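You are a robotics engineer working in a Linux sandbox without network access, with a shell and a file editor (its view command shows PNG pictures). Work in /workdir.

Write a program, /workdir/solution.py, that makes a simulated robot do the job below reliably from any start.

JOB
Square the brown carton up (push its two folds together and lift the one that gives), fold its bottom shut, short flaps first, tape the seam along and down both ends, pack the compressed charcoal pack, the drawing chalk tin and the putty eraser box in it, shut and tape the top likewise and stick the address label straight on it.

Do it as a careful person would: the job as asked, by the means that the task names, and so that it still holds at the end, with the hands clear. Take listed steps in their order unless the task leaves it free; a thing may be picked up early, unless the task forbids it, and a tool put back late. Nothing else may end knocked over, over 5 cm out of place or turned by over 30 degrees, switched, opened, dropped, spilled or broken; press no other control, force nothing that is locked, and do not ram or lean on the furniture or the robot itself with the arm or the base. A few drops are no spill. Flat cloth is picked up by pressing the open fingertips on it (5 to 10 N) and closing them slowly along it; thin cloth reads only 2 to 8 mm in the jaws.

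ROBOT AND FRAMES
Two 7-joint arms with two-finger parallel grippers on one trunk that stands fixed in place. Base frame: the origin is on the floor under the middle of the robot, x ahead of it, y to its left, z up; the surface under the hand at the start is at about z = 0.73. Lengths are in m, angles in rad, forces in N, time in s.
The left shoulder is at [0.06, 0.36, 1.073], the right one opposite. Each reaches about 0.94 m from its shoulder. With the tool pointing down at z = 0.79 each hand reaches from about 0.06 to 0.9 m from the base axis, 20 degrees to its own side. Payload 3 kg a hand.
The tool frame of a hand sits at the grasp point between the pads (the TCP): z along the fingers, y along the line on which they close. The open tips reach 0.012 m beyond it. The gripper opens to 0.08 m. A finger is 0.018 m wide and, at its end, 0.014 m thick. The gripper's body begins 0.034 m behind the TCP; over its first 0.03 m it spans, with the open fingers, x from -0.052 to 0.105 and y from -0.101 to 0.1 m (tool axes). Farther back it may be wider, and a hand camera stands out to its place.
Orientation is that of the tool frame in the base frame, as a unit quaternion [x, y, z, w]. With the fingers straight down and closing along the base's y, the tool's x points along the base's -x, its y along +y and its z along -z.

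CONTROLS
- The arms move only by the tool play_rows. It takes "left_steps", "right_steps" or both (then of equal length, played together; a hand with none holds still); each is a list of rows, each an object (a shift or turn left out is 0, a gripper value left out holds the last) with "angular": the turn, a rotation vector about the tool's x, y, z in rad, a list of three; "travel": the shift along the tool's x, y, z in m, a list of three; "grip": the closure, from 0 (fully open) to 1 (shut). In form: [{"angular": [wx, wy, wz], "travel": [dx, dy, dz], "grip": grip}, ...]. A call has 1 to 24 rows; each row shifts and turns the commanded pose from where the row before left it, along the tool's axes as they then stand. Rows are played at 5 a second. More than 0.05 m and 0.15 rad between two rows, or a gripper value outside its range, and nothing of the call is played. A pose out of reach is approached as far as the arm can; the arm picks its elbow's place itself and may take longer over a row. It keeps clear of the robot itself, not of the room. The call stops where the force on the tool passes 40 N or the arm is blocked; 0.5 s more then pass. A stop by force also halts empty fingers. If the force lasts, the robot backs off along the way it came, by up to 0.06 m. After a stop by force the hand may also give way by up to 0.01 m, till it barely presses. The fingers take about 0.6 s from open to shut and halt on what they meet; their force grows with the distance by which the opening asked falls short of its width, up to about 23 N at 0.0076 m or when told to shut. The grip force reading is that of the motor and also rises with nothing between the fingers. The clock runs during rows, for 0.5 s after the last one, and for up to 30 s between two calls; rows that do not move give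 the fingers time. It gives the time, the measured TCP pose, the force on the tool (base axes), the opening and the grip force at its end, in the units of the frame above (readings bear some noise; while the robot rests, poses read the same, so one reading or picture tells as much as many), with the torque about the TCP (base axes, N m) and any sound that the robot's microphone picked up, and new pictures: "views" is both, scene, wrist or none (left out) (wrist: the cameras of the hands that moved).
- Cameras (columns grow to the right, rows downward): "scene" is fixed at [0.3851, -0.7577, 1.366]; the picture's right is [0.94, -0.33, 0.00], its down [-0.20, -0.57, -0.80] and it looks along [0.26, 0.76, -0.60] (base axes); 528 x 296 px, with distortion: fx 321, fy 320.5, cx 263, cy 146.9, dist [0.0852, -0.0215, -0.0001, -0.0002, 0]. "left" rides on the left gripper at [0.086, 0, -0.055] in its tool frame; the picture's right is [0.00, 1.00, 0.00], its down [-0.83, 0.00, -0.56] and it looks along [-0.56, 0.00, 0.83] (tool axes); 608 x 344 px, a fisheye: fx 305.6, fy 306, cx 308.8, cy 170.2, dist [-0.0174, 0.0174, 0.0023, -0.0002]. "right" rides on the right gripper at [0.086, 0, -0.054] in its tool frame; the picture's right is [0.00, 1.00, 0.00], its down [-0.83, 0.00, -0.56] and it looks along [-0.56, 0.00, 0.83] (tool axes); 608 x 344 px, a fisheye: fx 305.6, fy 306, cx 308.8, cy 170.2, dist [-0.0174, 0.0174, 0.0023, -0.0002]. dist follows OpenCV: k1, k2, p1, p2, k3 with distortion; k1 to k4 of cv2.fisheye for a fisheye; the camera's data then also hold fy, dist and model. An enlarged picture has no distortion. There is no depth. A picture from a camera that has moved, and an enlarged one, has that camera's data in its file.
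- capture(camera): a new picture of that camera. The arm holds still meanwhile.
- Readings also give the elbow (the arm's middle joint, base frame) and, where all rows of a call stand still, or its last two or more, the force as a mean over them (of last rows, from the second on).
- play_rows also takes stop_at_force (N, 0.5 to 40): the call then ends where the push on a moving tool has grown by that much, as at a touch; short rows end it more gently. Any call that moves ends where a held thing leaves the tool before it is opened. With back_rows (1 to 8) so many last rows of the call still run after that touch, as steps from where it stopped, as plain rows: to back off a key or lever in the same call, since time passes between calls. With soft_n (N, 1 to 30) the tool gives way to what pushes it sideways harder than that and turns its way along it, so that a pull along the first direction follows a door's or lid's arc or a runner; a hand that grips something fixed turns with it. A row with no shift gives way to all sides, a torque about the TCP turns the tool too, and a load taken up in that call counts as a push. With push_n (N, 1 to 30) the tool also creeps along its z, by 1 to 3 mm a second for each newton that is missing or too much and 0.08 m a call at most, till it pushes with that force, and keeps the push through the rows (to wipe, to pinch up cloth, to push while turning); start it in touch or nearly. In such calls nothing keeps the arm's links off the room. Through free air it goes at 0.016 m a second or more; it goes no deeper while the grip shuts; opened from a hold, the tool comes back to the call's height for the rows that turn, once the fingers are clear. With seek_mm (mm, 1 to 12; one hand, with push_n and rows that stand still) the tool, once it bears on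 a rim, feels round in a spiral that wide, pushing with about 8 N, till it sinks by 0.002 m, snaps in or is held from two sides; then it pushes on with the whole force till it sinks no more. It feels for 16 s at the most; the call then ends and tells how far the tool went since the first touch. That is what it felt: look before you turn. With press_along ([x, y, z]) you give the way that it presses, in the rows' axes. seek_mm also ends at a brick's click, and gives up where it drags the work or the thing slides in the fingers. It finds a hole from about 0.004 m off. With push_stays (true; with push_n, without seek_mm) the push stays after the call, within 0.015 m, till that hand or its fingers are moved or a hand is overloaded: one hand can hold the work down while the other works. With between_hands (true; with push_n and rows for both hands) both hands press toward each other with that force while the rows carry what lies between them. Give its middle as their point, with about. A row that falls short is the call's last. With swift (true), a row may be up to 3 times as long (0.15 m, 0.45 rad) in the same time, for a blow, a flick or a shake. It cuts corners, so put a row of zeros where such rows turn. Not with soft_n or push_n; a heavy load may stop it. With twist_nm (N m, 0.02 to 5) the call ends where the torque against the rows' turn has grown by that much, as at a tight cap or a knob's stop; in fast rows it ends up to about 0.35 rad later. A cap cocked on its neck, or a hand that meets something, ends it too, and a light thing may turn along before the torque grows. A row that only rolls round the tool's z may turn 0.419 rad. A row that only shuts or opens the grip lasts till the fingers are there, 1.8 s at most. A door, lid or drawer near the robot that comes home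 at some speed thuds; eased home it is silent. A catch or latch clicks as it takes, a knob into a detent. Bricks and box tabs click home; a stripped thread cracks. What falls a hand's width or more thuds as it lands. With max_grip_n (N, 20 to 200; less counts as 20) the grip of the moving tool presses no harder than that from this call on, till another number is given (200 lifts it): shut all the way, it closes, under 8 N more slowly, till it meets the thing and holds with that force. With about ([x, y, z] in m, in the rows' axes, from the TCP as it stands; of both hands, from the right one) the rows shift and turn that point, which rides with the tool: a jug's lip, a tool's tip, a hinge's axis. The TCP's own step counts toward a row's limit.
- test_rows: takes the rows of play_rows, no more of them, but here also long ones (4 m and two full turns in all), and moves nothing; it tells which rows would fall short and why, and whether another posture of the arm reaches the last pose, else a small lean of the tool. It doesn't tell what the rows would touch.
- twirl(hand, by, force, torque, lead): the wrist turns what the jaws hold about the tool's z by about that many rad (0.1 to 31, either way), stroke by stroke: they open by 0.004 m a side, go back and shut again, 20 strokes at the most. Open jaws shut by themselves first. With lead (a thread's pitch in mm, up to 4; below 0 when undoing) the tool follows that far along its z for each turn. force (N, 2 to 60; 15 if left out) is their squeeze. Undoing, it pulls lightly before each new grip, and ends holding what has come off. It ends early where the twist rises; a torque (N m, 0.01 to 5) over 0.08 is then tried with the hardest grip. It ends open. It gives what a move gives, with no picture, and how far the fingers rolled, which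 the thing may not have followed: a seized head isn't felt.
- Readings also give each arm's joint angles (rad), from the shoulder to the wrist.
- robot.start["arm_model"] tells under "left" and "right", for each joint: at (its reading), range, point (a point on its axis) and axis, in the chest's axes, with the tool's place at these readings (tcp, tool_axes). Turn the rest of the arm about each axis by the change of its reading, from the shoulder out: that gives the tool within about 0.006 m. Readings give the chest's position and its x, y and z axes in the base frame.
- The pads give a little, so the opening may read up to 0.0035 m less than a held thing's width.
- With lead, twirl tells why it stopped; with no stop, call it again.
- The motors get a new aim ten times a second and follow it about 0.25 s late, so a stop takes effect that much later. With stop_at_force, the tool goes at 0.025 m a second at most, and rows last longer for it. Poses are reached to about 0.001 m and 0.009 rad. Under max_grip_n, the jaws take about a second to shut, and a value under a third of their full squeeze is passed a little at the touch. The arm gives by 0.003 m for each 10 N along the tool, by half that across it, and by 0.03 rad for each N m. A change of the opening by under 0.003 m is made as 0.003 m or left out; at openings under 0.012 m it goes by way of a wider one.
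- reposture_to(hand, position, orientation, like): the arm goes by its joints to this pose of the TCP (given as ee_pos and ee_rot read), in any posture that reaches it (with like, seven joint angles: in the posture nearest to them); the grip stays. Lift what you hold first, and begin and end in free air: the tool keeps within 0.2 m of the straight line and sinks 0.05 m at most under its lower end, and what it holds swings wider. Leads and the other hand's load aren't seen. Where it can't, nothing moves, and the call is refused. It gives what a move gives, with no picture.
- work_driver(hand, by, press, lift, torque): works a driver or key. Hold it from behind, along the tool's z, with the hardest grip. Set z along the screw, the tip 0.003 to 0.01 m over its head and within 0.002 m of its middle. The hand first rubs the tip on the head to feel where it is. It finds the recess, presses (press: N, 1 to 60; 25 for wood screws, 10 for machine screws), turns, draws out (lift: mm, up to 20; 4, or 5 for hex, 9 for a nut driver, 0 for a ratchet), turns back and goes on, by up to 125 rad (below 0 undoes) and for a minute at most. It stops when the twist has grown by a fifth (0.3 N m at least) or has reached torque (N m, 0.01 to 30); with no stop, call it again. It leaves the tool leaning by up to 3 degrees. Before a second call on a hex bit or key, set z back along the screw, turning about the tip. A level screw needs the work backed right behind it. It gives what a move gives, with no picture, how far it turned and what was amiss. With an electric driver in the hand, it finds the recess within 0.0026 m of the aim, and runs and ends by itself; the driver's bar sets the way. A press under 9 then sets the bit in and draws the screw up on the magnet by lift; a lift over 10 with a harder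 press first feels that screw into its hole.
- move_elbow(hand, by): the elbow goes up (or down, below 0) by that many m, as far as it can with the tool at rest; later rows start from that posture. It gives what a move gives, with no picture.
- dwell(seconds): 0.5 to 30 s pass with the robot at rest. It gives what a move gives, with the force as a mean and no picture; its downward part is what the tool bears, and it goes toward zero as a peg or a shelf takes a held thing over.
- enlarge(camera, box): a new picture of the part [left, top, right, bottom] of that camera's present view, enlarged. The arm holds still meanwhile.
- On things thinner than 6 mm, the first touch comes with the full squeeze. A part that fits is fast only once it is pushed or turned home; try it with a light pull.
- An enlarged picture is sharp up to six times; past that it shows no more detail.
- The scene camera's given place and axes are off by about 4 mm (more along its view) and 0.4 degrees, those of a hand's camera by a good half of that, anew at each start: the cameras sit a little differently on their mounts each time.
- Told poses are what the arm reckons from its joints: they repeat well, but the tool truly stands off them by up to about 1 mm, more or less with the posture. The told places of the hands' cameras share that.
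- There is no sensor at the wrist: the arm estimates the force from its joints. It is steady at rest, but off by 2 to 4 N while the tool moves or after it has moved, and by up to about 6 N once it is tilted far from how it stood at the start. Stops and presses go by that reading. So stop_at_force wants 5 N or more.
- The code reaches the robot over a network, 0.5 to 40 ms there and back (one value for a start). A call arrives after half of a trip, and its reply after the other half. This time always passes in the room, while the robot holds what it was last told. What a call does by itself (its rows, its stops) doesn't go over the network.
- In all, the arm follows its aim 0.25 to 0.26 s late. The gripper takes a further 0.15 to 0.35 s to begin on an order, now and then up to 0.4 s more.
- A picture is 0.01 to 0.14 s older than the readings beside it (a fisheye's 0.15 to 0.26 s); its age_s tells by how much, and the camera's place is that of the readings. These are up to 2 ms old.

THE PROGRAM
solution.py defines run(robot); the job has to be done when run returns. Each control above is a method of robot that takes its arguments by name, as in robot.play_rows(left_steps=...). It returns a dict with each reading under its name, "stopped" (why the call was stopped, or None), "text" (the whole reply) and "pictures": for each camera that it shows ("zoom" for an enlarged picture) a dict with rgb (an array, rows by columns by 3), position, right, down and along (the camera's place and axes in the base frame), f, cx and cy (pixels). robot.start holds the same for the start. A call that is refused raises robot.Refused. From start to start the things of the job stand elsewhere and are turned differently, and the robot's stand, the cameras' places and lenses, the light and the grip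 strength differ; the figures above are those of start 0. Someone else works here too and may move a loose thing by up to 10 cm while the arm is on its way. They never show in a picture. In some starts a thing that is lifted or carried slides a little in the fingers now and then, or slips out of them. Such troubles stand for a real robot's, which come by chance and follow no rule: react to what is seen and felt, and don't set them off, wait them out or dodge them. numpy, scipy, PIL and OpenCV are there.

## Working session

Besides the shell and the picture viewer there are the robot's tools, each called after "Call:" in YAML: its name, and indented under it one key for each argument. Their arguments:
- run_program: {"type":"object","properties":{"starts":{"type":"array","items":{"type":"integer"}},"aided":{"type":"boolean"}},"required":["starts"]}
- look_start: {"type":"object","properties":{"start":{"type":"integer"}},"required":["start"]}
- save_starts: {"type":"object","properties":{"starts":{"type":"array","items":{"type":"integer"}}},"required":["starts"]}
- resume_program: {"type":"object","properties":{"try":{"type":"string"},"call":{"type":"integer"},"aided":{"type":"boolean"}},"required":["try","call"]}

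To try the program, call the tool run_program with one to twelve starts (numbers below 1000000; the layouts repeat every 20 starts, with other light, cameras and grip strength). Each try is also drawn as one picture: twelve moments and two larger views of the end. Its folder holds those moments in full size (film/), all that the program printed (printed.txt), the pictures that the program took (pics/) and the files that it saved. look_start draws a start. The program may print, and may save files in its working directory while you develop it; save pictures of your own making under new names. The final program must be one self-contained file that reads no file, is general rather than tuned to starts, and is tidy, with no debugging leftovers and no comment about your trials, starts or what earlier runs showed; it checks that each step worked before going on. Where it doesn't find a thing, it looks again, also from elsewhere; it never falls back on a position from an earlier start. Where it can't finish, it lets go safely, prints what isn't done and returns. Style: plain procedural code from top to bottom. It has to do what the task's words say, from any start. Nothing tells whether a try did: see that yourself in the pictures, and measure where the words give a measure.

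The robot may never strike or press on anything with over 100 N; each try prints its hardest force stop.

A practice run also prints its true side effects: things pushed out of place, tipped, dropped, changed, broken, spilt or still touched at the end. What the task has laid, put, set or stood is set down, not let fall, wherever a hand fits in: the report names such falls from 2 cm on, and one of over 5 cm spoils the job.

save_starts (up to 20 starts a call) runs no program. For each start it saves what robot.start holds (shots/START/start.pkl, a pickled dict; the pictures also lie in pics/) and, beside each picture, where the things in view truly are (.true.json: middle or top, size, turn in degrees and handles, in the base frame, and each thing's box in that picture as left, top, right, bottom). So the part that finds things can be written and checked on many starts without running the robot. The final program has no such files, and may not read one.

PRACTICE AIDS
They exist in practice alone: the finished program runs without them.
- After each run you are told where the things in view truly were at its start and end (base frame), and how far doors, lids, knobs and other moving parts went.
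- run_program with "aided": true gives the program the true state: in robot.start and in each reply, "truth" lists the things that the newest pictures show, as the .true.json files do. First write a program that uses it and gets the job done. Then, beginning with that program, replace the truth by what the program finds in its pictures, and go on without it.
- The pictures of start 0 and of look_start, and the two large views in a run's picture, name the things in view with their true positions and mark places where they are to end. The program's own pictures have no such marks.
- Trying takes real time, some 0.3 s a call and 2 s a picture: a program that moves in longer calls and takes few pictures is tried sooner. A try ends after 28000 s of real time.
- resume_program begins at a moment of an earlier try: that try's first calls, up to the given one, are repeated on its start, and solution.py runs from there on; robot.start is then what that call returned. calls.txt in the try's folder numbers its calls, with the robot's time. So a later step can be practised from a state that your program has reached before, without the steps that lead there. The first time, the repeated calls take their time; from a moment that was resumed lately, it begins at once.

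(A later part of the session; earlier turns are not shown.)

```bash
cd /workdir; sed -n 1,440p src/e_steps.py
```

```text
# ---------------------------------------------------------------- making room

def survey():
    """Finds the flat carton and the free part of the table, and learns how the hands' cameras sit."""
    travel({LEFT: shift(0.38, -0.08, 1.12) @ DOWN, RIGHT: shift(0.38, -0.55, 1.12) @ DOWN})
    overview = pictures(HANDS)
    flat = search(overview, "brown", flat_shape, (0.62, -0.2, -90), 0.25, range(-90, 90, 10), 0.02)
    flat, match = fit(overview, "brown", flat_shape, flat, (0.03, 0.03, 10))
    STATE["carton"] = flat
    flat = find_flat()
    views = overview + STATE["views"] + look_at((*flat[:2], TABLE), HANDS, 105, 0.45, 46)
    numbers, match = fit(views, "brown", flat_shape, flat, (0.03, 0.03, 10), mounts=True)
    expect(match > LIKELY, "the pictures of the flat carton do not agree")
    STATE["mount"] = {hand: mount_error(error) for hand, error in zip(HANDS, numbers[3:].reshape(2, 6))}
    plan_places(overview, numbers[:3])


def find_flat():
    """The flat carton, turned so that x leads past the slot in its upper layer to the fold that lifts."""
    _, (x, y, yaw) = find_carton(0, (flat_shape, (), ()))
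    slot = np.array([[(along, side * across, 0.01) for along in np.arange(-0.038, -0.022, 0.001)]
                     for across in np.arange(0.06, 0.115, 0.005) for side in (-1, 1)])
    depth = []
    for end in (0, 180):
        light = np.concatenate([sample(view, "light", apply(placed(x, y, TABLE, yaw + end), slot)) for view in STATE["views"]])
        depth.append(np.nanmean(np.ptp(light, axis=1)))
    if depth[1] > depth[0]:
        STATE["carton"], _ = fit(STATE["views"], "brown", flat_shape, (x, y, wrap(yaw + 180)), (0.03, 0.03, 10))
    return STATE["carton"]


def plan_places(overview, flat):
    """Sets the places for each part of the work by the table's edges and the things on its left."""
    xs, ys = np.arange(0.3, 0.9, 0.005), np.arange(-1.1, 0.3, 0.005)
    grid = np.stack(np.meshgrid(xs, ys, TABLE, indexing="ij"), axis=-1)[:, :, 0]
    left, right = (sample(view, "green", grid) for view in overview)
    patch = np.ones((5, 5), np.uint8)
    green = cv2.morphologyEx((np.fmax(left, right) > 0.5).astype(np.uint8), cv2.MORPH_OPEN, patch)
    expect(green.sum() > 2000, "the table is not seen")
    front = np.percentile(xs[green.argmax(axis=0)][green.any(axis=0)], 20)
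    near = (xs > front + 0.02) & (xs < max(0.74, front + 0.25))
    right_edge = np.median(ys[green[near].argmax(axis=1)])

    on_flat = (np.abs(apply(np.linalg.inv(placed(flat[0], flat[1], 0, flat[2])), grid)[..., :2])
               < (FLAT_HALF + 0.008, ON_FLAPS + 0.008)).all(axis=-1)
    taken = cv2.morphologyEx(((left < 0.5) & ~on_flat & (ys > flat[1])).astype(np.uint8), cv2.MORPH_OPEN, patch)
    limit = min(ys[taken[near].any(axis=0)], default=ys[-1])

    STATE["place"] = {"flat": (max(0.62, front + 0.155), min(limit, 0.1) - 0.138 - FLAT_HALF, -90),
                      "folding": (max(0.59, front + 0.09), min(-0.16, limit - 0.155), ASKEW),
                      "taping": (max(0.62, front + 0.125), min(-0.17, limit - 0.215), 0),
                      "packing": (max(0.56, front + 0.08), min(-0.17, limit - 0.22), 0),
                      "turned": (max(0.56, front + 0.145), min(-0.22, limit - 0.29), 0),
                      "aside": (front + 0.225, max(right_edge + 0.113, min(-0.665, limit - 0.735)), 0)}
    STATE["tape gun"] = search(overview[1:], "red", gun_shape, (front + 0.2, -0.5, 0), 0.25, range(-180, 180, 15), 0.01)
    STATE["address label"] = (front + 0.28, limit + 0.12, 0)
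    STATE.update({name: (front + 0.12, limit + 0.11, 90) for name in GOODS})


def gun_grasp(x, y, yaw):
    return gun_frame(x, y, yaw) @ GUN_GRIP


def skimming(pose):
    """The pose at the height where the held tape gun just clears the table, so that it cannot droop far."""
    return raised(pose, TABLE + 0.006 - apply(pose @ np.linalg.inv(GUN_GRIP), GUN_WHOLE)[..., 2].min())


def handle_widths():
    """How wide the held tape gun's handle looks near its butt and near the jaws."""
    bands = np.array_split(colour_map(pictures([RIGHT])[0], "red") > 0.5, 5)
    return np.array([bands[0].sum(), bands[3].sum()]) + 1


def allow_for_droop(seated):
    butt, neck = seated / handle_widths()      # their distances from the camera, as shares of what they were
    print("DROOP", round(butt, 2), round(neck, 2), round(29 * (1 - butt), 1))  # dbg
    expect(0.73 < butt < 1.1 and neck < 1.15, "the tape gun has slid in the jaws", Slip)
    STATE["gun grip"] = shift(*HANDLE) @ turn(Y, 29 * (butt - 1)) @ DOWN


def take_gun():
    found = hover_over(RIGHT, "tape gun", "red", gun_shape, lambda *gun: raised(gun_grasp(*gun), 0.17), 0.056)
    STATE["place"].setdefault("gun's own", found)
    grasp = gun_grasp(*found)
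    move(RIGHT, raised(grasp, 0.055))
    expect(not move(RIGHT, grasp, touch=12), "the hand met something over the tape gun's handle")
    expect(seize(RIGHT, "tape gun", 0.017, 0.027), "the tape gun's handle is not in the jaws")


def lay_gun(place, from_height=0.025):
    grasp = gun_grasp(*STATE["place"][place])
    travel({RIGHT: raised(grasp, from_height)}, 0)
    move(RIGHT, raised(grasp, -0.001), touch=10)
    release(RIGHT, 0.056)
    STATE["tape gun"] = STATE["place"][place]
    move(RIGHT, raised(grasp, 0.17))


def move_gun(place):
    rest(LEFT)
    take_gun()
    move(RIGHT, raised(aim(RIGHT), 0.025), speed=0.08)
    lay_gun(place)


def lay_out_flat():
    """Slides the flat carton under two fingertips to where both its folds can be reached."""
    goal = STATE["place"]["flat"]
    for _ in range(6):
        x, y, yaw = find_flat()
        swing = np.clip(wrap(goal[2] - yaw), -90, 90)
        if np.hypot(x - goal[0], y - goal[1]) < 0.015 and abs(swing) < 6:
            return

        def press(x, y, heading):
            return fingertip((x, y, TABLE + 0.0045), turn(Z, heading))

        start, inner = press(x, y, -swing / 2), min(x, goal[0])
        travel({LEFT: REST[LEFT], RIGHT: raised(start, 0.03)}, gap=JAWS)
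        move(RIGHT, start, speed=0.03)
        radius = 0.0004 * abs(swing)      # card that is kept sliding turns more easily
        circle = [press(inner + radius * (cos(360 * share) - 1), goal[1] + radius * sin(360 * share), swing * (share - 0.5))
                  for share in np.linspace(0, 1, 9)]
        move(RIGHT, *circle, press(*goal[:2], swing / 2), speed=0.08, spin=25)
        move(RIGHT, raised(aim(RIGHT), 0.03), speed=0.08)
        STATE["carton"] = (*goal[:2], yaw + swing)
    raise Trouble("the flat carton does not slide into place")


# ---------------------------------------------------------------- making up the carton

def squeeze_force(frame):
    return (force(RIGHT) - force(LEFT)) @ frame[:3, 0] / 2


def break_folds_open(near, lean):
    """Pushes the two folds together and lifts the far one. Tells whether it gave."""
    def flat_pose(hand, squeeze, lift=0.0):
        if hand == LEFT:
            return near @ near_fold_stop(2, squeeze)
        point = (2 * FLAT_HALF - squeeze, 0, CARD + 2 * HALF_WIDTH * sin(2) + lift)
        return near @ fingertip(point, turn(Y, lean) @ turn(Z, 90), 0, -FOLD_GAP / 2)

    def rising_pose(hand, corner, squeeze):
        return near @ fold_hold(hand, corner, squeeze, lean=lean)

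    travel({hand: raised(flat_pose(hand, -0.011), 0.025) for hand in HANDS}, gap=FOLD_GAP)
    expect(not both(flat_pose, [(-0.011,)], touch=12), "a hand met something beside the flat carton")
    idle = squeeze_force(near)
    both(flat_pose, [(0.003,), (0.003, 0.018)], speed=0.025)
    for squeeze in np.arange(0.005, 0.022, 0.002):
        both(flat_pose, [(squeeze, 0.018)], speed=0.025)
        if squeeze_force(near) - idle > 22:
            break
    both(rising_pose, [(14, squeeze), (20, squeeze / 2), (26, 0.001)], speed=0.05)
    if squeeze_force(near) - idle < 10:
        return True
    both(flat_pose, [(0.005, 0.03), (0.003,), (-0.011,)], speed=0.05)
    return False


def take_by_folds():
    """Gets the opening carton between the hands. Gives the frame of its near fold, and the angle between its walls."""
    if STATE["opened"]:
        _, (x, y, yaw, corner) = find_carton(0.05, *[(lying_shape, (corner,), (20,)) for corner in (35, 85, 60, 5)])
        if corner > 12:
            near = placed(x, y, TABLE, yaw) @ shift(-HALF_LENGTH)
            travel({hand: raised(near @ fold_hold(hand, corner, -0.008), 0.03) for hand in HANDS}, gap=FOLD_GAP)
            both(lambda hand, squeeze: near @ fold_hold(hand, corner, squeeze), [(-0.008,), (0,)], speed=0.04)
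            return near, min(corner, 85)
    lay_out_flat()
    x, y, yaw = STATE["carton"]
    near = placed(x, y, TABLE, yaw) @ shift(-FLAT_HALF)
    STATE["opened"] = True
    expect(any(break_folds_open(near, lean) for lean in (25, 20, 30)), "neither fold of the flat carton gives")
    return near, 26


def square_up():
    """Opens the flat carton into a tube, and bends it past square so that it springs back to square."""
    near, first = take_by_folds()

    def pose(hand, corner, press=0.0):
        slid = near @ shift(0.0008 * max(0, min(corner, 90) - max(40, first)))
        return slid @ fold_hold(hand, corner, press=press)

    both(pose, [(corner,) for corner in (33, 40, 50, 55, 60, 70, 80, 90) if corner > first], speed=0.075)
    move(RIGHT, pose(RIGHT, 90, 0.003), speed=0.015)
    move(LEFT, *[near @ shift(-back, 0, up) @ np.linalg.inv(near) @ aim(LEFT) for back, up in ((0.012, 0.005), (0.02, 0.04), (0.06, 0.1), (0.2, 0.25))])
    move(RIGHT, *[pose(RIGHT, corner, 0.003) for corner in range(95, 136, 5)], speed=0.05)
    call("dwell", seconds=8)
    move(RIGHT, *[pose(RIGHT, corner, 0.0025) for corner in range(130, 89, -5)], speed=0.05)
    move(RIGHT, pose(RIGHT, 90, -0.008), speed=0.01)
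    STATE["carton"] = (*apply(near, (HALF_LENGTH + 0.055, 0, 0))[:2], yaw_of(near))
    _, (*_, corner) = find_carton(0.08, (lying_shape, (90,), (20,)))
    expect(abs(corner - 90) < 12, "the carton does not stay square")


def stand_up():
    """Takes the lying tube by its upper flap and stands it on end, its bottom flaps up."""
    shape, (x, y, yaw, corner, *_) = find_carton(0.08, (lying_shape, (90,), (20,)), box_form(STATE["flaps"]))
    if shape is not lying_shape:
        return
    goal = STATE["place"]["folding"]
    start = lying_frame(x, y, yaw, corner) @ shift(HALF_WIDTH * cos(corner)) @ flap_pinch(1, 0)
    end = placed(goal[0], goal[1], TABLE + ON_FLAPS, ASKEW) @ flap_pinch(1, 0)
    rest(RIGHT)
    travel({LEFT: start @ shift(z=-0.05)}, gap=0.056)
    move(LEFT, start, speed=0.1)
    pinch_flap(LEFT)

    between = np.array([min(goal[0], 0.58), goal[1] + 0.03])
    path = []
    for pitch, share, room in ((15, 0, 0.003), (30, 0, 0.008), (45, 0, 0.01), (60, 0, 0.01),
                               (75, 0.1, 0.012), (90, 0.4, 0.015), (90, 1, 0.015)):
        height = TABLE + room + ON_FLAPS * sin(pitch) + (HALF_WIDTH + CARD) * cos(pitch)
        pose = placed(0, 0, height, yaw + share * (ASKEW - yaw)) @ turn(X, 90 - pitch) @ flap_pinch(1, 0)
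        pose[:2, 3] = start[:2, 3] + (between - start[:2, 3]) * pitch / 90 + (end[:2, 3] - between) * share
        path.append(pose)
    move(LEFT, *path, speed=0.1, spin=28)
    move(LEFT, end, speed=0.025)
    release_flap(LEFT)
    STATE["carton"] = goal
    find_box()


def pinch_flap(hand):
    expect(seize(hand, "carton", 0.0015, 0.006), "the flap is not in the jaws")


def release_flap(hand):
    release(hand, 0.04)
    move(hand, aim(hand) @ shift(z=-0.05))


def box_frame(x, y, yaw):
    return placed(x, y, TABLE + (ON_BOTTOM if STATE["upright"] else ON_FLAPS), yaw)


def box_form(flaps):
    return upright_shape if STATE["upright"] else standing_shape, (90, *flaps), (4, 10, 10, 10, 10)


def find_box():
    """The frame of the carton as it stands. Notes how far its upper flaps are folded in."""
    others = [(long, long, short, short) for long, short in FLAP_RESTS]
    _, numbers = find_carton(0.07 if STATE["upright"] else 0.14, *map(box_form, [STATE["flaps"], *others]))
    STATE["flaps"] = tuple(numbers[4:])
    return box_frame(*numbers[:3])


def carton_is_at(place, distance, angle):
    x, y, yaw = np.subtract(STATE["carton"], STATE["place"][place])
    return np.hypot(x, y) < distance and abs(yaw) < angle


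def carry(place):
    """Takes the standing carton by its right flap to a place."""
    find_box()
    if carton_is_at(place, 0.012, 5):
        return
    start, goal = np.array(STATE["carton"]), np.array(STATE["place"][place])
    grasp = flap_pinch(-1, -STATE["flaps"][1])
    lift = 0 if STATE["packed"] else 0.004
    travel({LEFT: REST[LEFT], RIGHT: box_frame(*start) @ grasp @ shift(z=-0.05)}, gap=0.048)
    move(RIGHT, box_frame(*start) @ grasp, speed=0.1)
    pinch_flap(RIGHT)
    move(RIGHT, *[raised(box_frame(*spot), lift) @ grasp for spot in np.linspace(start, goal, 5)],
         box_frame(*goal) @ grasp, speed=0.075, spin=23)
    release_flap(RIGHT)
    STATE["carton"] = goal
    find_box()
    expect(carton_is_at(place, 0.03, 12), "the carton did not follow the hand")


def fold_short_flaps():
    """Both hands bend the short flaps well past level, so that they spring back to level."""
    carry("folding")
    box = box_frame(*STATE["carton"])

    def pose(hand, angle):
        return box @ short_flap_push(hand, angle)

    travel({hand: raised(pose(hand, -25), 0.05) for hand in HANDS}, TABLE + 0.33, JAWS)
    both(pose, [(angle,) for angle in (-25, *range(0, 111, 10))], speed=0.05)
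    for gap in (JAWS, 0.066, 0.052, 0.041, 0.034, 0.028, 0.0235):      # a flap that is flung past its hold sets less
        play({hand: [box @ short_flap_pinch(hand)] for hand in HANDS}, speed=0.05, gap=gap)
    call("dwell", seconds=8)
    for gap in (0.04, 0.06, JAWS):
        play({hand: [aim(hand)] for hand in HANDS}, gap=gap)
    both(pose, [(angle,) for angle in range(110, 59, -10)], speed=0.1)
    STATE["flaps"] = (*STATE["flaps"][:2], 88, 88)
    find_box()
    expect(min(STATE["flaps"][2:]) > 70, "a short flap does not stay down")


def fold_long_flaps():
    carry("taping")
    box = box_frame(*STATE["carton"])
    first = min(STATE["flaps"][:2]) - 22

    def pose(hand, angle):
        return box @ long_flap_push(hand, angle, np.interp(angle, (0, 90), (0.06, 0.05)))

    travel({hand: box @ long_flap_push(hand, first, 0.11) for hand in HANDS}, gap=0.072)
    both(pose, [(angle,) for angle in np.linspace(first, 93, 11)], speed=0.05)
    call("dwell", seconds=8)
    both(pose, [(angle,) for angle in (75, 60, 45, 30)], speed=0.1)
    STATE["flaps"] = (53, 53, 88, 88)
    find_box()
    expect(min(STATE["flaps"][:2]) > 40, "a long flap does not stay down")


def slide_carton(*goals):
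    """Draws the carton along under two fingertips on its shut flaps."""
    path = [box_frame(*spot) @ seam_hold(-0.007, 0) for spot in (STATE["carton"], *goals)]
    travel({LEFT: REST[LEFT], RIGHT: raised(path[0], 0.067)}, gap=0.064)
    move(RIGHT, *path, raised(path[-1], 0.067), speed=0.04, spin=15)
    STATE["carton"] = goals[-1]
    find_box()


def clearing():
    return np.add(STATE["place"]["aside"][:2], (0, 0.08))


def slide_gun(x, y, yaw):
    """Slides the lying tape gun under two fingertips to the free part of the table."""
    def press(x, y, height=-0.004):
        return fingertip((x, y, TABLE + 2 * ROLL_HEIGHT + height), turn(Y, -lean_to_reach(x, y)), FINGER_HALF)

    travel({RIGHT: press(x, y, 0.03)}, gap=0.05)
    move(RIGHT, press(x, y), speed=0.02)
    move(RIGHT, press(min(x, 0.8), clearing()[1]), press(*clearing()), press(*clearing(), 0.04), speed=0.08, spin=25)
    STATE["tape gun"] = (*clearing(), yaw)


def stands(tilt):
    return abs(sin(tilt)) > 0.7


def pinch_gun(x, y, yaw, tilt):
    """Lifts a fallen tape gun by its handle, or by its roll if it stands on that. Gives the hand's pose on the gun."""
    frame = gun_frame(x, y, yaw, tilt)
    on_handle = apply(frame, HANDLE - 0.03 * X * (cos(tilt) < 0))
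    point = frame[:3, 3] + (ROLL_RADIUS - TIP) * Z if stands(tilt) else on_handle
    upright = placed(*point, yaw if abs(yaw) < 110 else yaw + 180) @ DOWN
    grasp = shift(*point) @ turn(Y, -lean_to_reach(*point[:2])) @ shift(*-point) @ upright
    travel({RIGHT: grasp @ shift(z=-0.06)}, gap=JAWS)
    expect(not move(RIGHT, grasp, touch=12), "the hand met something over the fallen tape gun")
    expect(seize(RIGHT, "tape gun", 0.015, 0.07), "the fallen tape gun is not in the jaws")
    move(RIGHT, raised(grasp, 0.03), speed=0.1)
    return np.linalg.inv(frame) @ (upright if stands(tilt) else grasp)


def set_gun_down(end, height, spot):
    travel({RIGHT: raised(end, 0.02)}, height)
    move(RIGHT, end, touch=10)
    release(RIGHT, JAWS)
    STATE["tape gun"] = spot
    move(RIGHT, aim(RIGHT) @ shift(z=-0.07), speed=0.04)


def turn_gun_over(x, y, yaw, tilt, pitch):
    """Turns a fallen tape gun from its wrong side up on to its roll, or from its roll down on to its right side."""
    hold = pinch_gun(x, y, yaw, tilt)
    tip = 52 if stands(tilt) else 80
    yaw = -30 if abs(yaw) < 110 else -80
    end = gun_frame(*clearing(), yaw, tilt + tip) @ hold
    end = raised(end, max(0, TABLE + 0.105 * sin(tip) - 0.034 * cos(tip) - end[2, 3]))
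    move(RIGHT, within_reach(RIGHT, shift(y=clearing()[1] - y) @ aim(RIGHT)), speed=0.1)
    set_gun_down(end, TABLE + 0.13, (*clearing(), yaw + pitch))


def lift_gun(x, y, yaw, tilt, spot, height):
    """Takes a fallen tape gun to a spot at that height over the table, with the same side up."""
    hold = pinch_gun(x, y, yaw, tilt)
    move(RIGHT, within_reach(RIGHT, raised(aim(RIGHT), TABLE + height - aim(RIGHT)[2, 3])), speed=0.1)
    set_gun_down(gun_frame(*spot, tilt) @ hold, TABLE + height, spot)


def ready_gun():
    """Leaves the carton at its place for taping, and well to its right the tape gun, on its side and handle first."""
    left, front, right = (np.add(STATE["place"]["packing"], (0, aside, 0)) for aside in (0.1, 0, -0.25))
    for _ in range(12):
        rest(LEFT)
        x, y, yaw, tilt, pitch = find_gun()
        handle = apply(gun_frame(x, y, yaw, tilt, pitch), HANDLE)
        room_from = max(y, handle[1]) + 0.125 + HALF_WIDTH      # a carton left of this leaves room for the hand
        behind = x > front[0] + HALF_LENGTH + 0.03 and y + 0.125 + HALF_WIDTH > left[1] + 0.015
        awkward = not stands(tilt) and (abs(yaw) > 75 or lean_to_reach(*handle[:2]) > 0
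                                        or room_from > STATE["place"]["taping"][1] - 0.025)
        if behind and STATE["carton"][1] > right[1] + 0.03:
            slide_carton(front, right)
        elif behind:
            lift_gun(x, y, yaw, tilt, (*STATE["place"]["aside"][:2], 0 if abs(yaw) < 110 else 180), 0.37)
        elif STATE["carton"][1] < np.clip(room_from, front[1] - 0.1, left[1] - 0.03):
            slide_carton(left)
        elif awkward and np.linalg.norm(clearing() - (x, y)) > 0.05:
            slide_gun(x, y, yaw)
        elif awkward:
            lift_gun(x, y, yaw, tilt, (*clearing(), 0 if abs(yaw) < 110 else 80 * np.sign(yaw)), 0.07)
        elif cos(tilt) < 0.7:
            turn_gun_over(x, y, yaw, tilt, pitch)
        elif not carton_is_at("taping", 0.025, 12):
            slide_carton(STATE["place"]["taping"])
        else:
            return
    raise Trouble("the tape gun cannot be set right")


def looks_taped(views, box, points, least):
    """Tells whether some points on the carton's middle line look by that much more like tape than the card beside them."""
    gains = []
    for view in views:
        middle, left, right = sample(view, "tape", apply(box, [np.add(points, (0, aside, 0)) for aside in (0, 0.05, -0.05)]))
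        gains.append(middle - (left + right) / 2)
    print("GAINS", np.round(np.fmax.reduce(gains), 2)[::2])  # dbg
    return np.mean(np.fmax.reduce(gains) > least) > 0.85


def gun_pose(along, height, lean, aside=0.0):
    return box_frame(*STATE["carton"]) @ shift(y=-aside) @ roller_at(along, height, lean) @ STATE["gun grip"]


def roll(*spots, **options):
    move(RIGHT, *[gun_pose(*spot) for spot in spots], **options)
    expect(reading(RIGHT, "opening") < 0.0255, "the tape gun has twisted in the jaws")


def press_on_wall(end, height, lean):
    """Brings the roller against an end wall till it presses, or as hard as the jaws can. Tells where it is aimed then."""
    idle = reading(RIGHT, "moment")[1]
    lever = (roller_at(0, 0, lean) @ shift(*HANDLE))[2, 3] - LID
    for along in end * np.arange(0.118, 0.111, -0.002):
        roll(*[(along, height, lean)] * 2, speed=0.03)
        print("PRESS", round(along, 3), round(end * (idle - reading(RIGHT, "moment")[1]) / lever, 1), reading(RIGHT, "opening"), reading(RIGHT, "grasp_force"))  # dbg
        if end * (idle - reading(RIGHT, "moment")[1]) / lever > 5:
            break
```

```bash
cd /workdir; sed -n 440,875p src/e_steps.py
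```

```text
            break
    return along


def press_on_lid(along):
    """Lowers the roller till it presses. That tells where along its handle the gun is held."""
    idle = force(RIGHT)[2]
    for height in np.arange(0.012, -0.003, -0.0015):
        roll(*[(along, height, 0)] * 2)
        if force(RIGHT)[2] - idle > 6:
            STATE["gun grip"] = shift(0.009 - height) @ STATE["gun grip"]
            return
    raise Trouble("the roller does not meet the carton")


def cut_tape(along, height):
    """Tilts the gun back till its blade parts the tape."""
    STATE["heard"] = ""
    for lean in (46, 41, 37, 33, 29):
        roll((along - 0.005, height, lean), spin=15)
        if "snap" in STATE["heard"]:
            break
    roll((-0.14, height, lean), (-0.17, -0.03, 30), (-0.17, 0.02, 30, 0.2), speed=0.1)


def run_gun(gun_place):
    """The left hand holds the flaps down while the right one runs the gun up the far wall, along and down the near one."""
    box = box_frame(*STATE["carton"])
    beside = gun_grasp(box[0, 3] + 0.065, box[1, 3] - 0.27, 0)
    low = -TOP_TAPE_END if STATE["upright"] else -BOTTOM_TAPE_END
    travel({LEFT: box @ seam_hold(0.06)}, gap=0.064)
    move(LEFT, box @ seam_hold(-0.007), speed=0.05)
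    take_gun()
    STATE["gun grip"], seated = GUN_GRIP, handle_widths()
    upright = gun_pose(0.09, -0.03, 11, 0.22)
    move(RIGHT, skimming(aim(RIGHT)), skimming(beside))
    move(RIGHT, *[skimming(blend(beside, upright, share)) for share in (0.1, 0.2, 0.3, 0.4, 0.5)], upright, speed=0.1)
    roll((0.145, -0.03, 11, 0.15), (0.145, -0.03, 11), *[(0.135, low, 11)] * 2)
    allow_for_droop(seated)
    roll((0.135, low, 11))
    STATE["heard"] = ""
    wall = press_on_wall(1, low, 11)
    wall -= 0.007 * (wall < 0.115)      # weak jaws press hardest while they keep yielding
    roll((wall, 0.003, 11), (wall, 0.015, 8), (0.103, 0.015, 0), (0.103, 0.015, 0), speed=0.04, spin=20)
    expect("rip" in STATE["heard"], "the tape did not take on the carton's far end")
    press_on_lid(0.103)
    roll((0.06, 0.009, 0), speed=0.04)

    move(LEFT, box @ seam_hold(0.007), speed=0.02)
    move(LEFT, box @ shift(-0.02) @ seam_hold(0.06), box @ side_hold(0.06), box @ side_hold(0.02))
    move(LEFT, box @ side_hold(-0.009), speed=0.03)
    roll((0, 0.009, 0), (-0.06, 0.007, 25), (-0.106, 0.004, 62), (-0.121, 0.004, 62), (-0.128, -0.001, 68),
         *[(-0.129, -0.009, 74)] * 2, speed=0.05, spin=23)
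    wall = press_on_wall(-1, -0.009, 74)
    roll((wall, low, 74), speed=0.04)
    cut_tape(wall, low)
    STATE["flaps"] = (90, 90, 90, 90)
    move(RIGHT, raised(beside, 0.15), raised(beside, 0.025), speed=0.12)
    lay_gun(gun_place)
    move(LEFT, box @ side_hold(0.015), speed=0.05)
    move(LEFT, box @ side_hold(0.11))


def seam_is_taped():
    box = find_box()
    seam = [(along, 0, LID) for along in np.arange(-0.1, 0.101, 0.01)]
    near, far = ([(end * (HALF_LENGTH + CARD), 0, LID - down) for down in np.arange(0.012, 0.036, 0.003)] for end in (-1, 1))
    return (min(STATE["flaps"][:2]) > 68 and all(looks_taped(STATE["views"], box, part, 0.15) for part in (seam, near))
            and looks_taped(look_at(apply(box, far[-1]), [RIGHT], 110, 0.27, 35, -25), box, far, 0.07))


def tape_seam(gun_place):
    if seam_is_taped():
        return
    ready_gun()
    run_gun(gun_place)
    expect(seam_is_taped(), "the tape does not cover the seam and both ends")


def put_gun(place):
    """Makes sure that the tape gun lies at a place."""
    for _ in range(3):
        distance, angle = apart(gun_frame(*find_gun()), gun_frame(*STATE["place"][place]))
        if distance < 0.02 and angle < 12:
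            return
        ready_gun()
        move_gun(place)
    raise Trouble("the tape gun does not come to lie in its place")


def turn_over():
    """Both hands squeeze the long walls between their fingertips and roll the carton onto its taped bottom."""
    start = np.array(STATE["carton"])
    goal = np.array([*STATE["place"]["turned"][:2], start[2]])
    high = 0.112
    low = ON_FLAPS + LID - high

    def pose(hand, height, gap, roll, lean):
        x, y, yaw = start + (goal - start) * roll / 180
        return placed(x, y, TABLE + height, yaw) @ wall_press(hand, gap, roll, lean)

    travel({hand: pose(hand, 0.26, 0.05, 0, 45) for hand in HANDS}, gap=0.068)
    both(pose, [(high + 0.075, 0.015, 0, 15), (high, 0.01, 0, 12)])
    both(pose, [(high, -0.005, 0, 12)], speed=0.03)
    both(pose, [(0.13, -0.005, 0, 12), (0.18, -0.005, 0, 0)], speed=0.075, spin=23)
    both(pose, [(0.18, -0.005, roll, 0) for roll in range(15, 181, 15)], spin=28)
    both(pose, [(0.14, -0.005, 180, -12), (low + 0.01, -0.005, 180, -12)], speed=0.1, spin=23)
    both(pose, [(low - 0.001, -0.005, 180, -12), (low, 0.01, 180, -12)], speed=0.02)
    both(pose, [(low + 0.02, 0.04, 180, -22), (0.25, 0.08, 180, -22)])
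    STATE.update(carton=goal, flaps=(0, 0, 0, 0), upright=True)
    find_box()


def spread_long_flaps():
    """Bends the long flaps outward, so that a hand fits between them."""
    carry("packing")
    box = box_frame(*STATE["carton"])

    def pose(hand, outward, reach=0.06):
        return box @ long_flap_spread(hand, outward, reach)

    travel({hand: raised(pose(hand, -18), 0.05) for hand in HANDS}, gap=0.072)
    both(pose, [(-18, 0.066)], speed=0.1)
    both(pose, [(outward,) for outward in (0, 15, 30, 45, 60, 75, 85)], speed=0.075)
    call("dwell", seconds=6)
    both(pose, [(outward,) for outward in (70, 55, 40, 25)], speed=0.1)
    STATE["flaps"] = (-49, -49, 0, 0)
    find_box()
    expect(max(STATE["flaps"][:2]) < -35, "a long flap does not stay open")


# ---------------------------------------------------------------- packing and labelling

def find_label():
    find_small(LEFT, "address label", "white", sheet_shape(*LABEL_SIZE, LABEL_TOP))


def goods_frame(name):
    x, y, yaw = STATE[name]
    return placed(x, y, STATE["foot"].get(name, LABEL_TOP), wrap(yaw - 45, 180) + 45)


def stack_top():
    return TABLE + CARD + sum(GOODS[name][1][2] for name in STATE["packed"])


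def find_dropped(name):
    """Finds out from two sides whether a thing has come to lie on the board, on the table or in the carton."""
    views = []
    for heading, distance, reach in ((0, 0.38, 0.2), (60, 0.38, 0.2), (-30, 0.45, 0.3), (90, 0.45, 0.3)):
        views = views[-1:] + look_at((*STATE[name][:2], TABLE + 0.03), [LEFT], heading, distance, 64)
        if len(views) > 1:
            fits = {foot: spot(views, GOODS[name][0], goods_shape(name, foot), STATE[name], (0.03, 0.03, 20),
                               reach, range(-90, 90, 15), 0.01) for foot in (BOARD, TABLE, stack_top())}
            foot = max(fits, key=lambda foot: fits[foot][1])
            if fits[foot][1] > LIKELY:
                STATE[name], STATE["foot"][name] = fits[foot][0], foot
                return
    raise Trouble(f"the {name} is not to be seen")


def way_clear(name, neighbours, margin):
    """The shortest shift of a thing, along its own axes, that leaves room for the fingers beside it."""
    length, width, _ = GOODS[name][1]
    needed = np.array([(x, side * (width / 2 + 0.024), 0) for x in (-0.012, 0.012) for side in (-1, 1)]
                      + [(x, side * (width / 2 - margin), 0) for x in np.linspace(-length / 2, length / 2, 5) for side in (-1, 1)])
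    shifts = sorted(((x / 400, y / 400, 0) for x in range(-24, 25) for y in range(-20, 21)), key=np.linalg.norm)
    for step in shifts:
        if not any((np.abs(apply(np.linalg.inv(frame) @ goods_frame(name), needed + step)[:, :2]) < half + margin).all(axis=1).any()
                   for frame, half in neighbours):
            return step
    raise Trouble(f"there is no room to take the {name}")


def neighbours_of(name, views):
    """The frames and half sizes of what stands round a thing. The label counts as larger: it is up where the fingers widen."""
    neighbours = [(goods_frame("address label"), np.divide(LABEL_SIZE, 2) + 0.013)]
    for other, (colour, size) in GOODS.items():
        if other != name and other not in STATE["packed"]:
            numbers, match = spot(views, colour, goods_shape(other, BOARD), STATE[other], (0.03, 0.03, 20), 0.13, range(-90, 90, 15), 0.01)
            if match > LIKELY:
                STATE[other] = numbers
                neighbours.append((goods_frame(other), np.divide(size[:2], 2)))
    STATE.setdefault("board", np.mean([STATE[other][0] for other in GOODS]))
    return neighbours


def lettering(view, frame, name):
    """The print on top of a thing that is taken to be at a frame, less what stays the same along its length."""
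    length, width, height = GOODS[name][1]
    grid = np.meshgrid(np.arange(0.004 - length / 2, length / 2 - 0.004, 0.0005),
                       np.arange(0.004 - width / 2, width / 2 - 0.004, 0.0005), height)
    light = sample(view, "light", apply(frame, np.stack(grid, axis=-1)[:, :, 0]))
    return np.nan_to_num(cv2.blur(light, (3, 5)) - cv2.blur(light, (21, 5)))


def is_centred(name, hold):
    """Tells whether a thing's middle is between the jaws, by matching its print with the last look from above.

    Each mismatch lowers the bar, since a poor camera never gives a good match.
    """
    before, view = lettering(STATE["views"][0], goods_frame(name), name), pictures([LEFT])[0]
    likeness = []
    for along in np.arange(-0.007, 0.0071, 0.0005):
        for aside in (-0.002, 0, 0.002):
            now = lettering(view, tool(LEFT) @ np.linalg.inv(hold) @ shift(along, aside), name)
            likeness.append(np.sum(before * now) / (np.linalg.norm(before[now != 0]) * np.linalg.norm(now[before != 0]) + 1e-9))
    print("LIKE", name, round(max(likeness), 2), np.argmax(likeness) // 3 / 2 - 7, np.argmax(likeness) % 3)  # dbg
    centred = max(likeness) > 0.45 - 0.06 * STATE["mismatches"][name]
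    STATE["mismatches"][name] += not centred
    return centred


def take_goods(name, hold):
    """Picks a thing up and tells where. If a neighbour is too close to it, first slides it clear under the fingertips."""
    colour, (_, width, height) = GOODS[name]
    foot = STATE["foot"][name]

    def grasp_of(x, y, yaw):
        return shift(x, y, foot + 0.012) @ turn(Y, bank) @ placed(0, 0, -0.012, wrap(yaw - 45, 180) + 45) @ hold

    def on_top(step, clearance):
        return goods_frame(name) @ fingertip(np.add(step, (0, 0, height + clearance)), shift())

    for _ in range(4):
        neighbours = neighbours_of(name, find_small(LEFT, name, colour, goods_shape(name, foot)))
        bank = 3 * np.sign(STATE["board"] - STATE[name][0]) * (foot == BOARD)     # to clear the board's rim
        grasp = grasp_of(*hover_over(LEFT, name, colour, goods_shape(name, foot),
                                     lambda *item: raised(grasp_of(*item), 0.12), width + 0.016))
        if any(way_clear(name, neighbours, 0)):
            step = way_clear(name, neighbours, 0.003)
            move(LEFT, on_top(0 * Z, 0.025), gap=0.016)
            move(LEFT, on_top(0 * Z, 0.004), speed=0.04)
            move(LEFT, on_top(0 * Z, -0.0015), speed=0.007)
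            move(LEFT, on_top(step, -0.0015), on_top(step, 0.01), speed=0.015)
            continue
        move(LEFT, raised(grasp, 0.025))
        move(LEFT, grasp, touch=10)
        if tool(LEFT)[2, 3] < grasp[2, 3] + 0.004 and is_centred(name, hold) and seize(LEFT, name, width - 0.005, width + 0.005):
            move(LEFT, raised(grasp, 0.03), speed=0.075)
            return grasp
        set_jaws(LEFT, width + 0.016)
    raise Trouble(f"the {name} does not come into the jaws")


def pack(name):
    """Sets a thing on the stack in the carton's middle, where the short flaps swing past it."""
    colour, (_, width, height) = GOODS[name]
    hold = fingertip((0, 0, height - 0.011), turn(Y, 15 if len(STATE["packed"]) < 2 else 10))
    find_box()
    if name not in STATE["foot"]:
        find_dropped(name)
    rest(RIGHT)
    if not STATE["packed"]:
        find_label()
    grasp = take_goods(name, hold)

    x, y, yaw = STATE["carton"]
    inside = placed(x, y, stack_top(), yaw + 90) @ shift(0.003)
    travel({LEFT: raised(inside @ hold, TABLE + 0.2 - stack_top())}, TABLE + 0.22)
    if not is_centred(name, hold):
        travel({LEFT: raised(grasp, 0.04)}, TABLE + 0.22)
        move(LEFT, grasp, touch=8)
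        release(LEFT, width + 0.016)
        raise Slip(f"the {name} has slid in the jaws")
    move(LEFT, raised(inside @ hold, 0.08))
    move(LEFT, raised(inside @ hold, 0.02), speed=0.05)
    move(LEFT, raised(inside @ hold, -0.0005), touch=8)
    release(LEFT, width + 0.016)
    STATE[name] = (x, y, yaw + 90)
    del STATE["foot"][name]
    move(LEFT, raised(inside @ hold, 0.08), speed=0.075)
    travel({LEFT: raised(inside @ hold, 0.17)}, 0, JAWS)
    _, match = fit(pictures([LEFT]), colour, goods_shape(name, stack_top()), STATE[name], (0.03, 0.03, 20))
    expect(match > 0.3, f"the {name} is not seen in the carton")
    STATE["packed"].append(name)


def take_label():
    """Takes the label by the tab that overhangs its feeder. The lower pad lifts the tab along its arc, since it sticks."""
    name, shape, pitch, gap = "address label", sheet_shape(*LABEL_SIZE, LABEL_TOP), 48, 0.03

    def grasp_of(x, y, yaw):
        return label_hold(placed(x, y, LABEL_TOP + 0.001, wrap(yaw, 180)) @ shift(-LABEL_TAB / 2), pitch)

    def hover_of(*label):
        return raised(grasp_of(*label) @ shift(z=-0.07), 0.06)

    rest(*HANDS)
    find_label()
    grasp = grasp_of(*hover_over(LEFT, name, "white", shape, hover_of, JAWS))
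    back = -turn(Z, wrap(STATE[name][2], 180))[:3, 0]
    arc = [grasp @ shift(0, gap / 2 - LABEL_TAB * sin(angle), LABEL_TAB * (1 - cos(angle))) for angle in (pitch, 36, 24)]
    move(LEFT, shift(*0.035 * back) @ arc[0], gap=gap)
    move(LEFT, *arc, speed=0.02)
    move(LEFT, grasp, gap=0.012)
    expect(set_jaws(LEFT, 0) < 0.003, "the jaws met something at the label")
    move(LEFT, shift(*0.01 * back + 0.03 * Z) @ grasp, speed=0.04)
    move(LEFT, *[shift(*0.04 * back + 0.12 * Z) @ grasp] * 2, speed=0.1)
    _, match = fit(pictures([LEFT]), "white", shape, STATE[name], (0.03, 0.03, 20))
    expect(match < LIKELY, "the label has stayed on its feeder")


def label_place():
    return box_frame(*STATE["carton"]) @ shift(0, HALF_WIDTH / 2, LID)


def check_label():
    find_box()
    top = label_place()
    shape = sheet_shape(*LABEL_SIZE, top[2, 3])
    (_, _, yaw), match = spot(STATE["views"], "white", shape, (*top[:2, 3], yaw_of(top)), (0.03, 0.03, 20))
    expect(match > LIKELY and abs(wrap(yaw - yaw_of(top), 180)) < 8, "the label is not straight on the carton")


def lay_label():
    """Lays the label on the left flap. The right hand holds it there while the left one draws its pad off the glue."""
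    top = label_place()

    def lay(slope, pitch):
        return label_hold(top @ shift(0.05 - 2 * LABEL_TAB * cos(slope), 0, 2 * LABEL_TAB * sin(slope) - 0.002), pitch)

    def pin(height, aside=0.0):
        return top @ shift(y=-aside) @ label_pin(height)

    travel({RIGHT: pin(0.06, 0.12)}, gap=JAWS)
    travel({LEFT: raised(lay(50, 42), 0.015)}, TABLE + 0.24, 0)
    move(LEFT, lay(50, 42), lay(35, 48), lay(20, 53), lay(10, 55), lay(0, 55), speed=0.04, spin=14)
    move(RIGHT, pin(0.015), speed=0.1)
    move(RIGHT, pin(-0.0055), touch=12)
    set_jaws(LEFT, 0.016)
    move(LEFT, shift(*top[:3, :3] @ (-0.036, 0, 0.006)) @ aim(LEFT), speed=0.02)
    move(LEFT, shift(*top[:3, :3] @ (-0.02, 0, 0.08)) @ aim(LEFT))
    move(RIGHT, pin(0.02), pin(0.06, 0.12), speed=0.1)
    check_label()


def press_label():
    def press(along, height):
        return label_place() @ fingertip((along, 0, height), turn(X, -10))

    travel({LEFT: press(LABEL_TAB, 0.02), RIGHT: REST[RIGHT]}, gap=0)
    for along in (LABEL_TAB, 0, -LABEL_TAB):
        move(LEFT, press(along, 0.015))
        move(LEFT, press(along, -0.005), touch=15)
        call("dwell", seconds=1)
        move(LEFT, press(along, 0.015), speed=0.04)
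    check_label()


# ---------------------------------------------------------------- the job

def park_gun():
    """Takes a held tape gun up and clear of the carton, and lays it aside."""
    if STATE["held"][RIGHT] == "tape gun":
        above = raised(aim(RIGHT), 0.08)
        clear = shift(y=min(0, STATE["carton"][1] - 0.22 - above[1, 3])) @ above
        move(RIGHT, within_reach(RIGHT, above), within_reach(RIGHT, clear), speed=0.08)
        lay_gun("aside", 0.17)


def let_go():
    """Sets down whatever a hand holds, and takes the hands clear."""
    if reading(LEFT, "elbow")[1] > 0.41:
        call("move_elbow", hand=LEFT, by=0.08)
    for hand in HANDS:
        if STATE["held"][hand]:
            move(hand, raised(aim(hand), -0.3), touch=6)
            STATE["foot"].pop(STATE["held"][hand], None)
            STATE[STATE["held"][hand]] = (*tool(hand)[:2, 3], STATE[STATE["held"][hand]][2])
            release(hand, JAWS)
    lifted = {hand: within_reach(hand, raised(tool(hand), 0.01)) for hand in HANDS}
    play({hand: [pose, within_reach(hand, pose @ shift(z=-0.03))] for hand, pose in lifted.items()}, speed=0.08)
    rest(*HANDS)


JOB = (("find the carton", survey),
       ("put the tape gun aside", lambda: move_gun("aside")),
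       ("square the carton up", square_up),
       ("stand the carton on end", stand_up),
       ("fold the bottom's short flaps", fold_short_flaps),
       ("fold the bottom's long flaps", fold_long_flaps),
       ("tape the bottom", lambda: tape_seam("aside")),
       ("lay the tape gun aside", lambda: put_gun("aside")),
       ("turn the carton over", turn_over),
       ("open the top", spread_long_flaps),
       *((f"pack the {name}", lambda name=name: pack(name)) for name in GOODS),
       ("fold the top's short flaps", fold_short_flaps),
       ("fold the top's long flaps", fold_long_flaps),
       ("tape the top", lambda: tape_seam("gun's own")),
       ("take the label", take_label),
       ("lay the label on the carton", lay_label),
       ("press the label on", press_label),
       ("put the tape gun back", lambda: put_gun("gun's own")),
       ("take the hands clear", lambda: rest(*HANDS)))


def begin(robot):
    STATE.update(robot=robot, readings=dict(robot.start), heard="", packed=[], green={}, held=dict.fromkeys(HANDS),
                 width={}, foot=dict.fromkeys(GOODS, BOARD), opened=False, upright=False, flaps=(0, 0, 0, 0),
                 mismatches=dict.fromkeys(GOODS, 0), mount={hand: np.eye(4) for hand in HANDS})
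    STATE["aim"] = {hand: tool(hand) for hand in HANDS}
    STATE["arm model"] = robot.start["arm_model"]


def trouble_in(step):
    try:
        step()
    except (Trouble, STATE["robot"].Refused, ValueError, IndexError) as trouble:
        print("Trouble:", trouble)
        return trouble
    return None


def attempt(step):
    """Tries a step till it works. Slips come by chance, so they count for less than other troubles."""
    patience = 12
    while patience > 0:
        trouble = trouble_in(step)
        if trouble is None:
            return True
        patience -= 1 if isinstance(trouble, Slip) else 3
        for remedy in (park_gun, let_go):
            for _ in range(3):
                if not trouble_in(remedy):
                    break
    return False


def run(robot):
    begin(robot)
    for index, (_, step) in enumerate(JOB):
        if not attempt(step):
            print("Not done:", "; ".join(name for name, _ in JOB[index:]))
            return
    print("The carton is packed, taped and labelled.")
```

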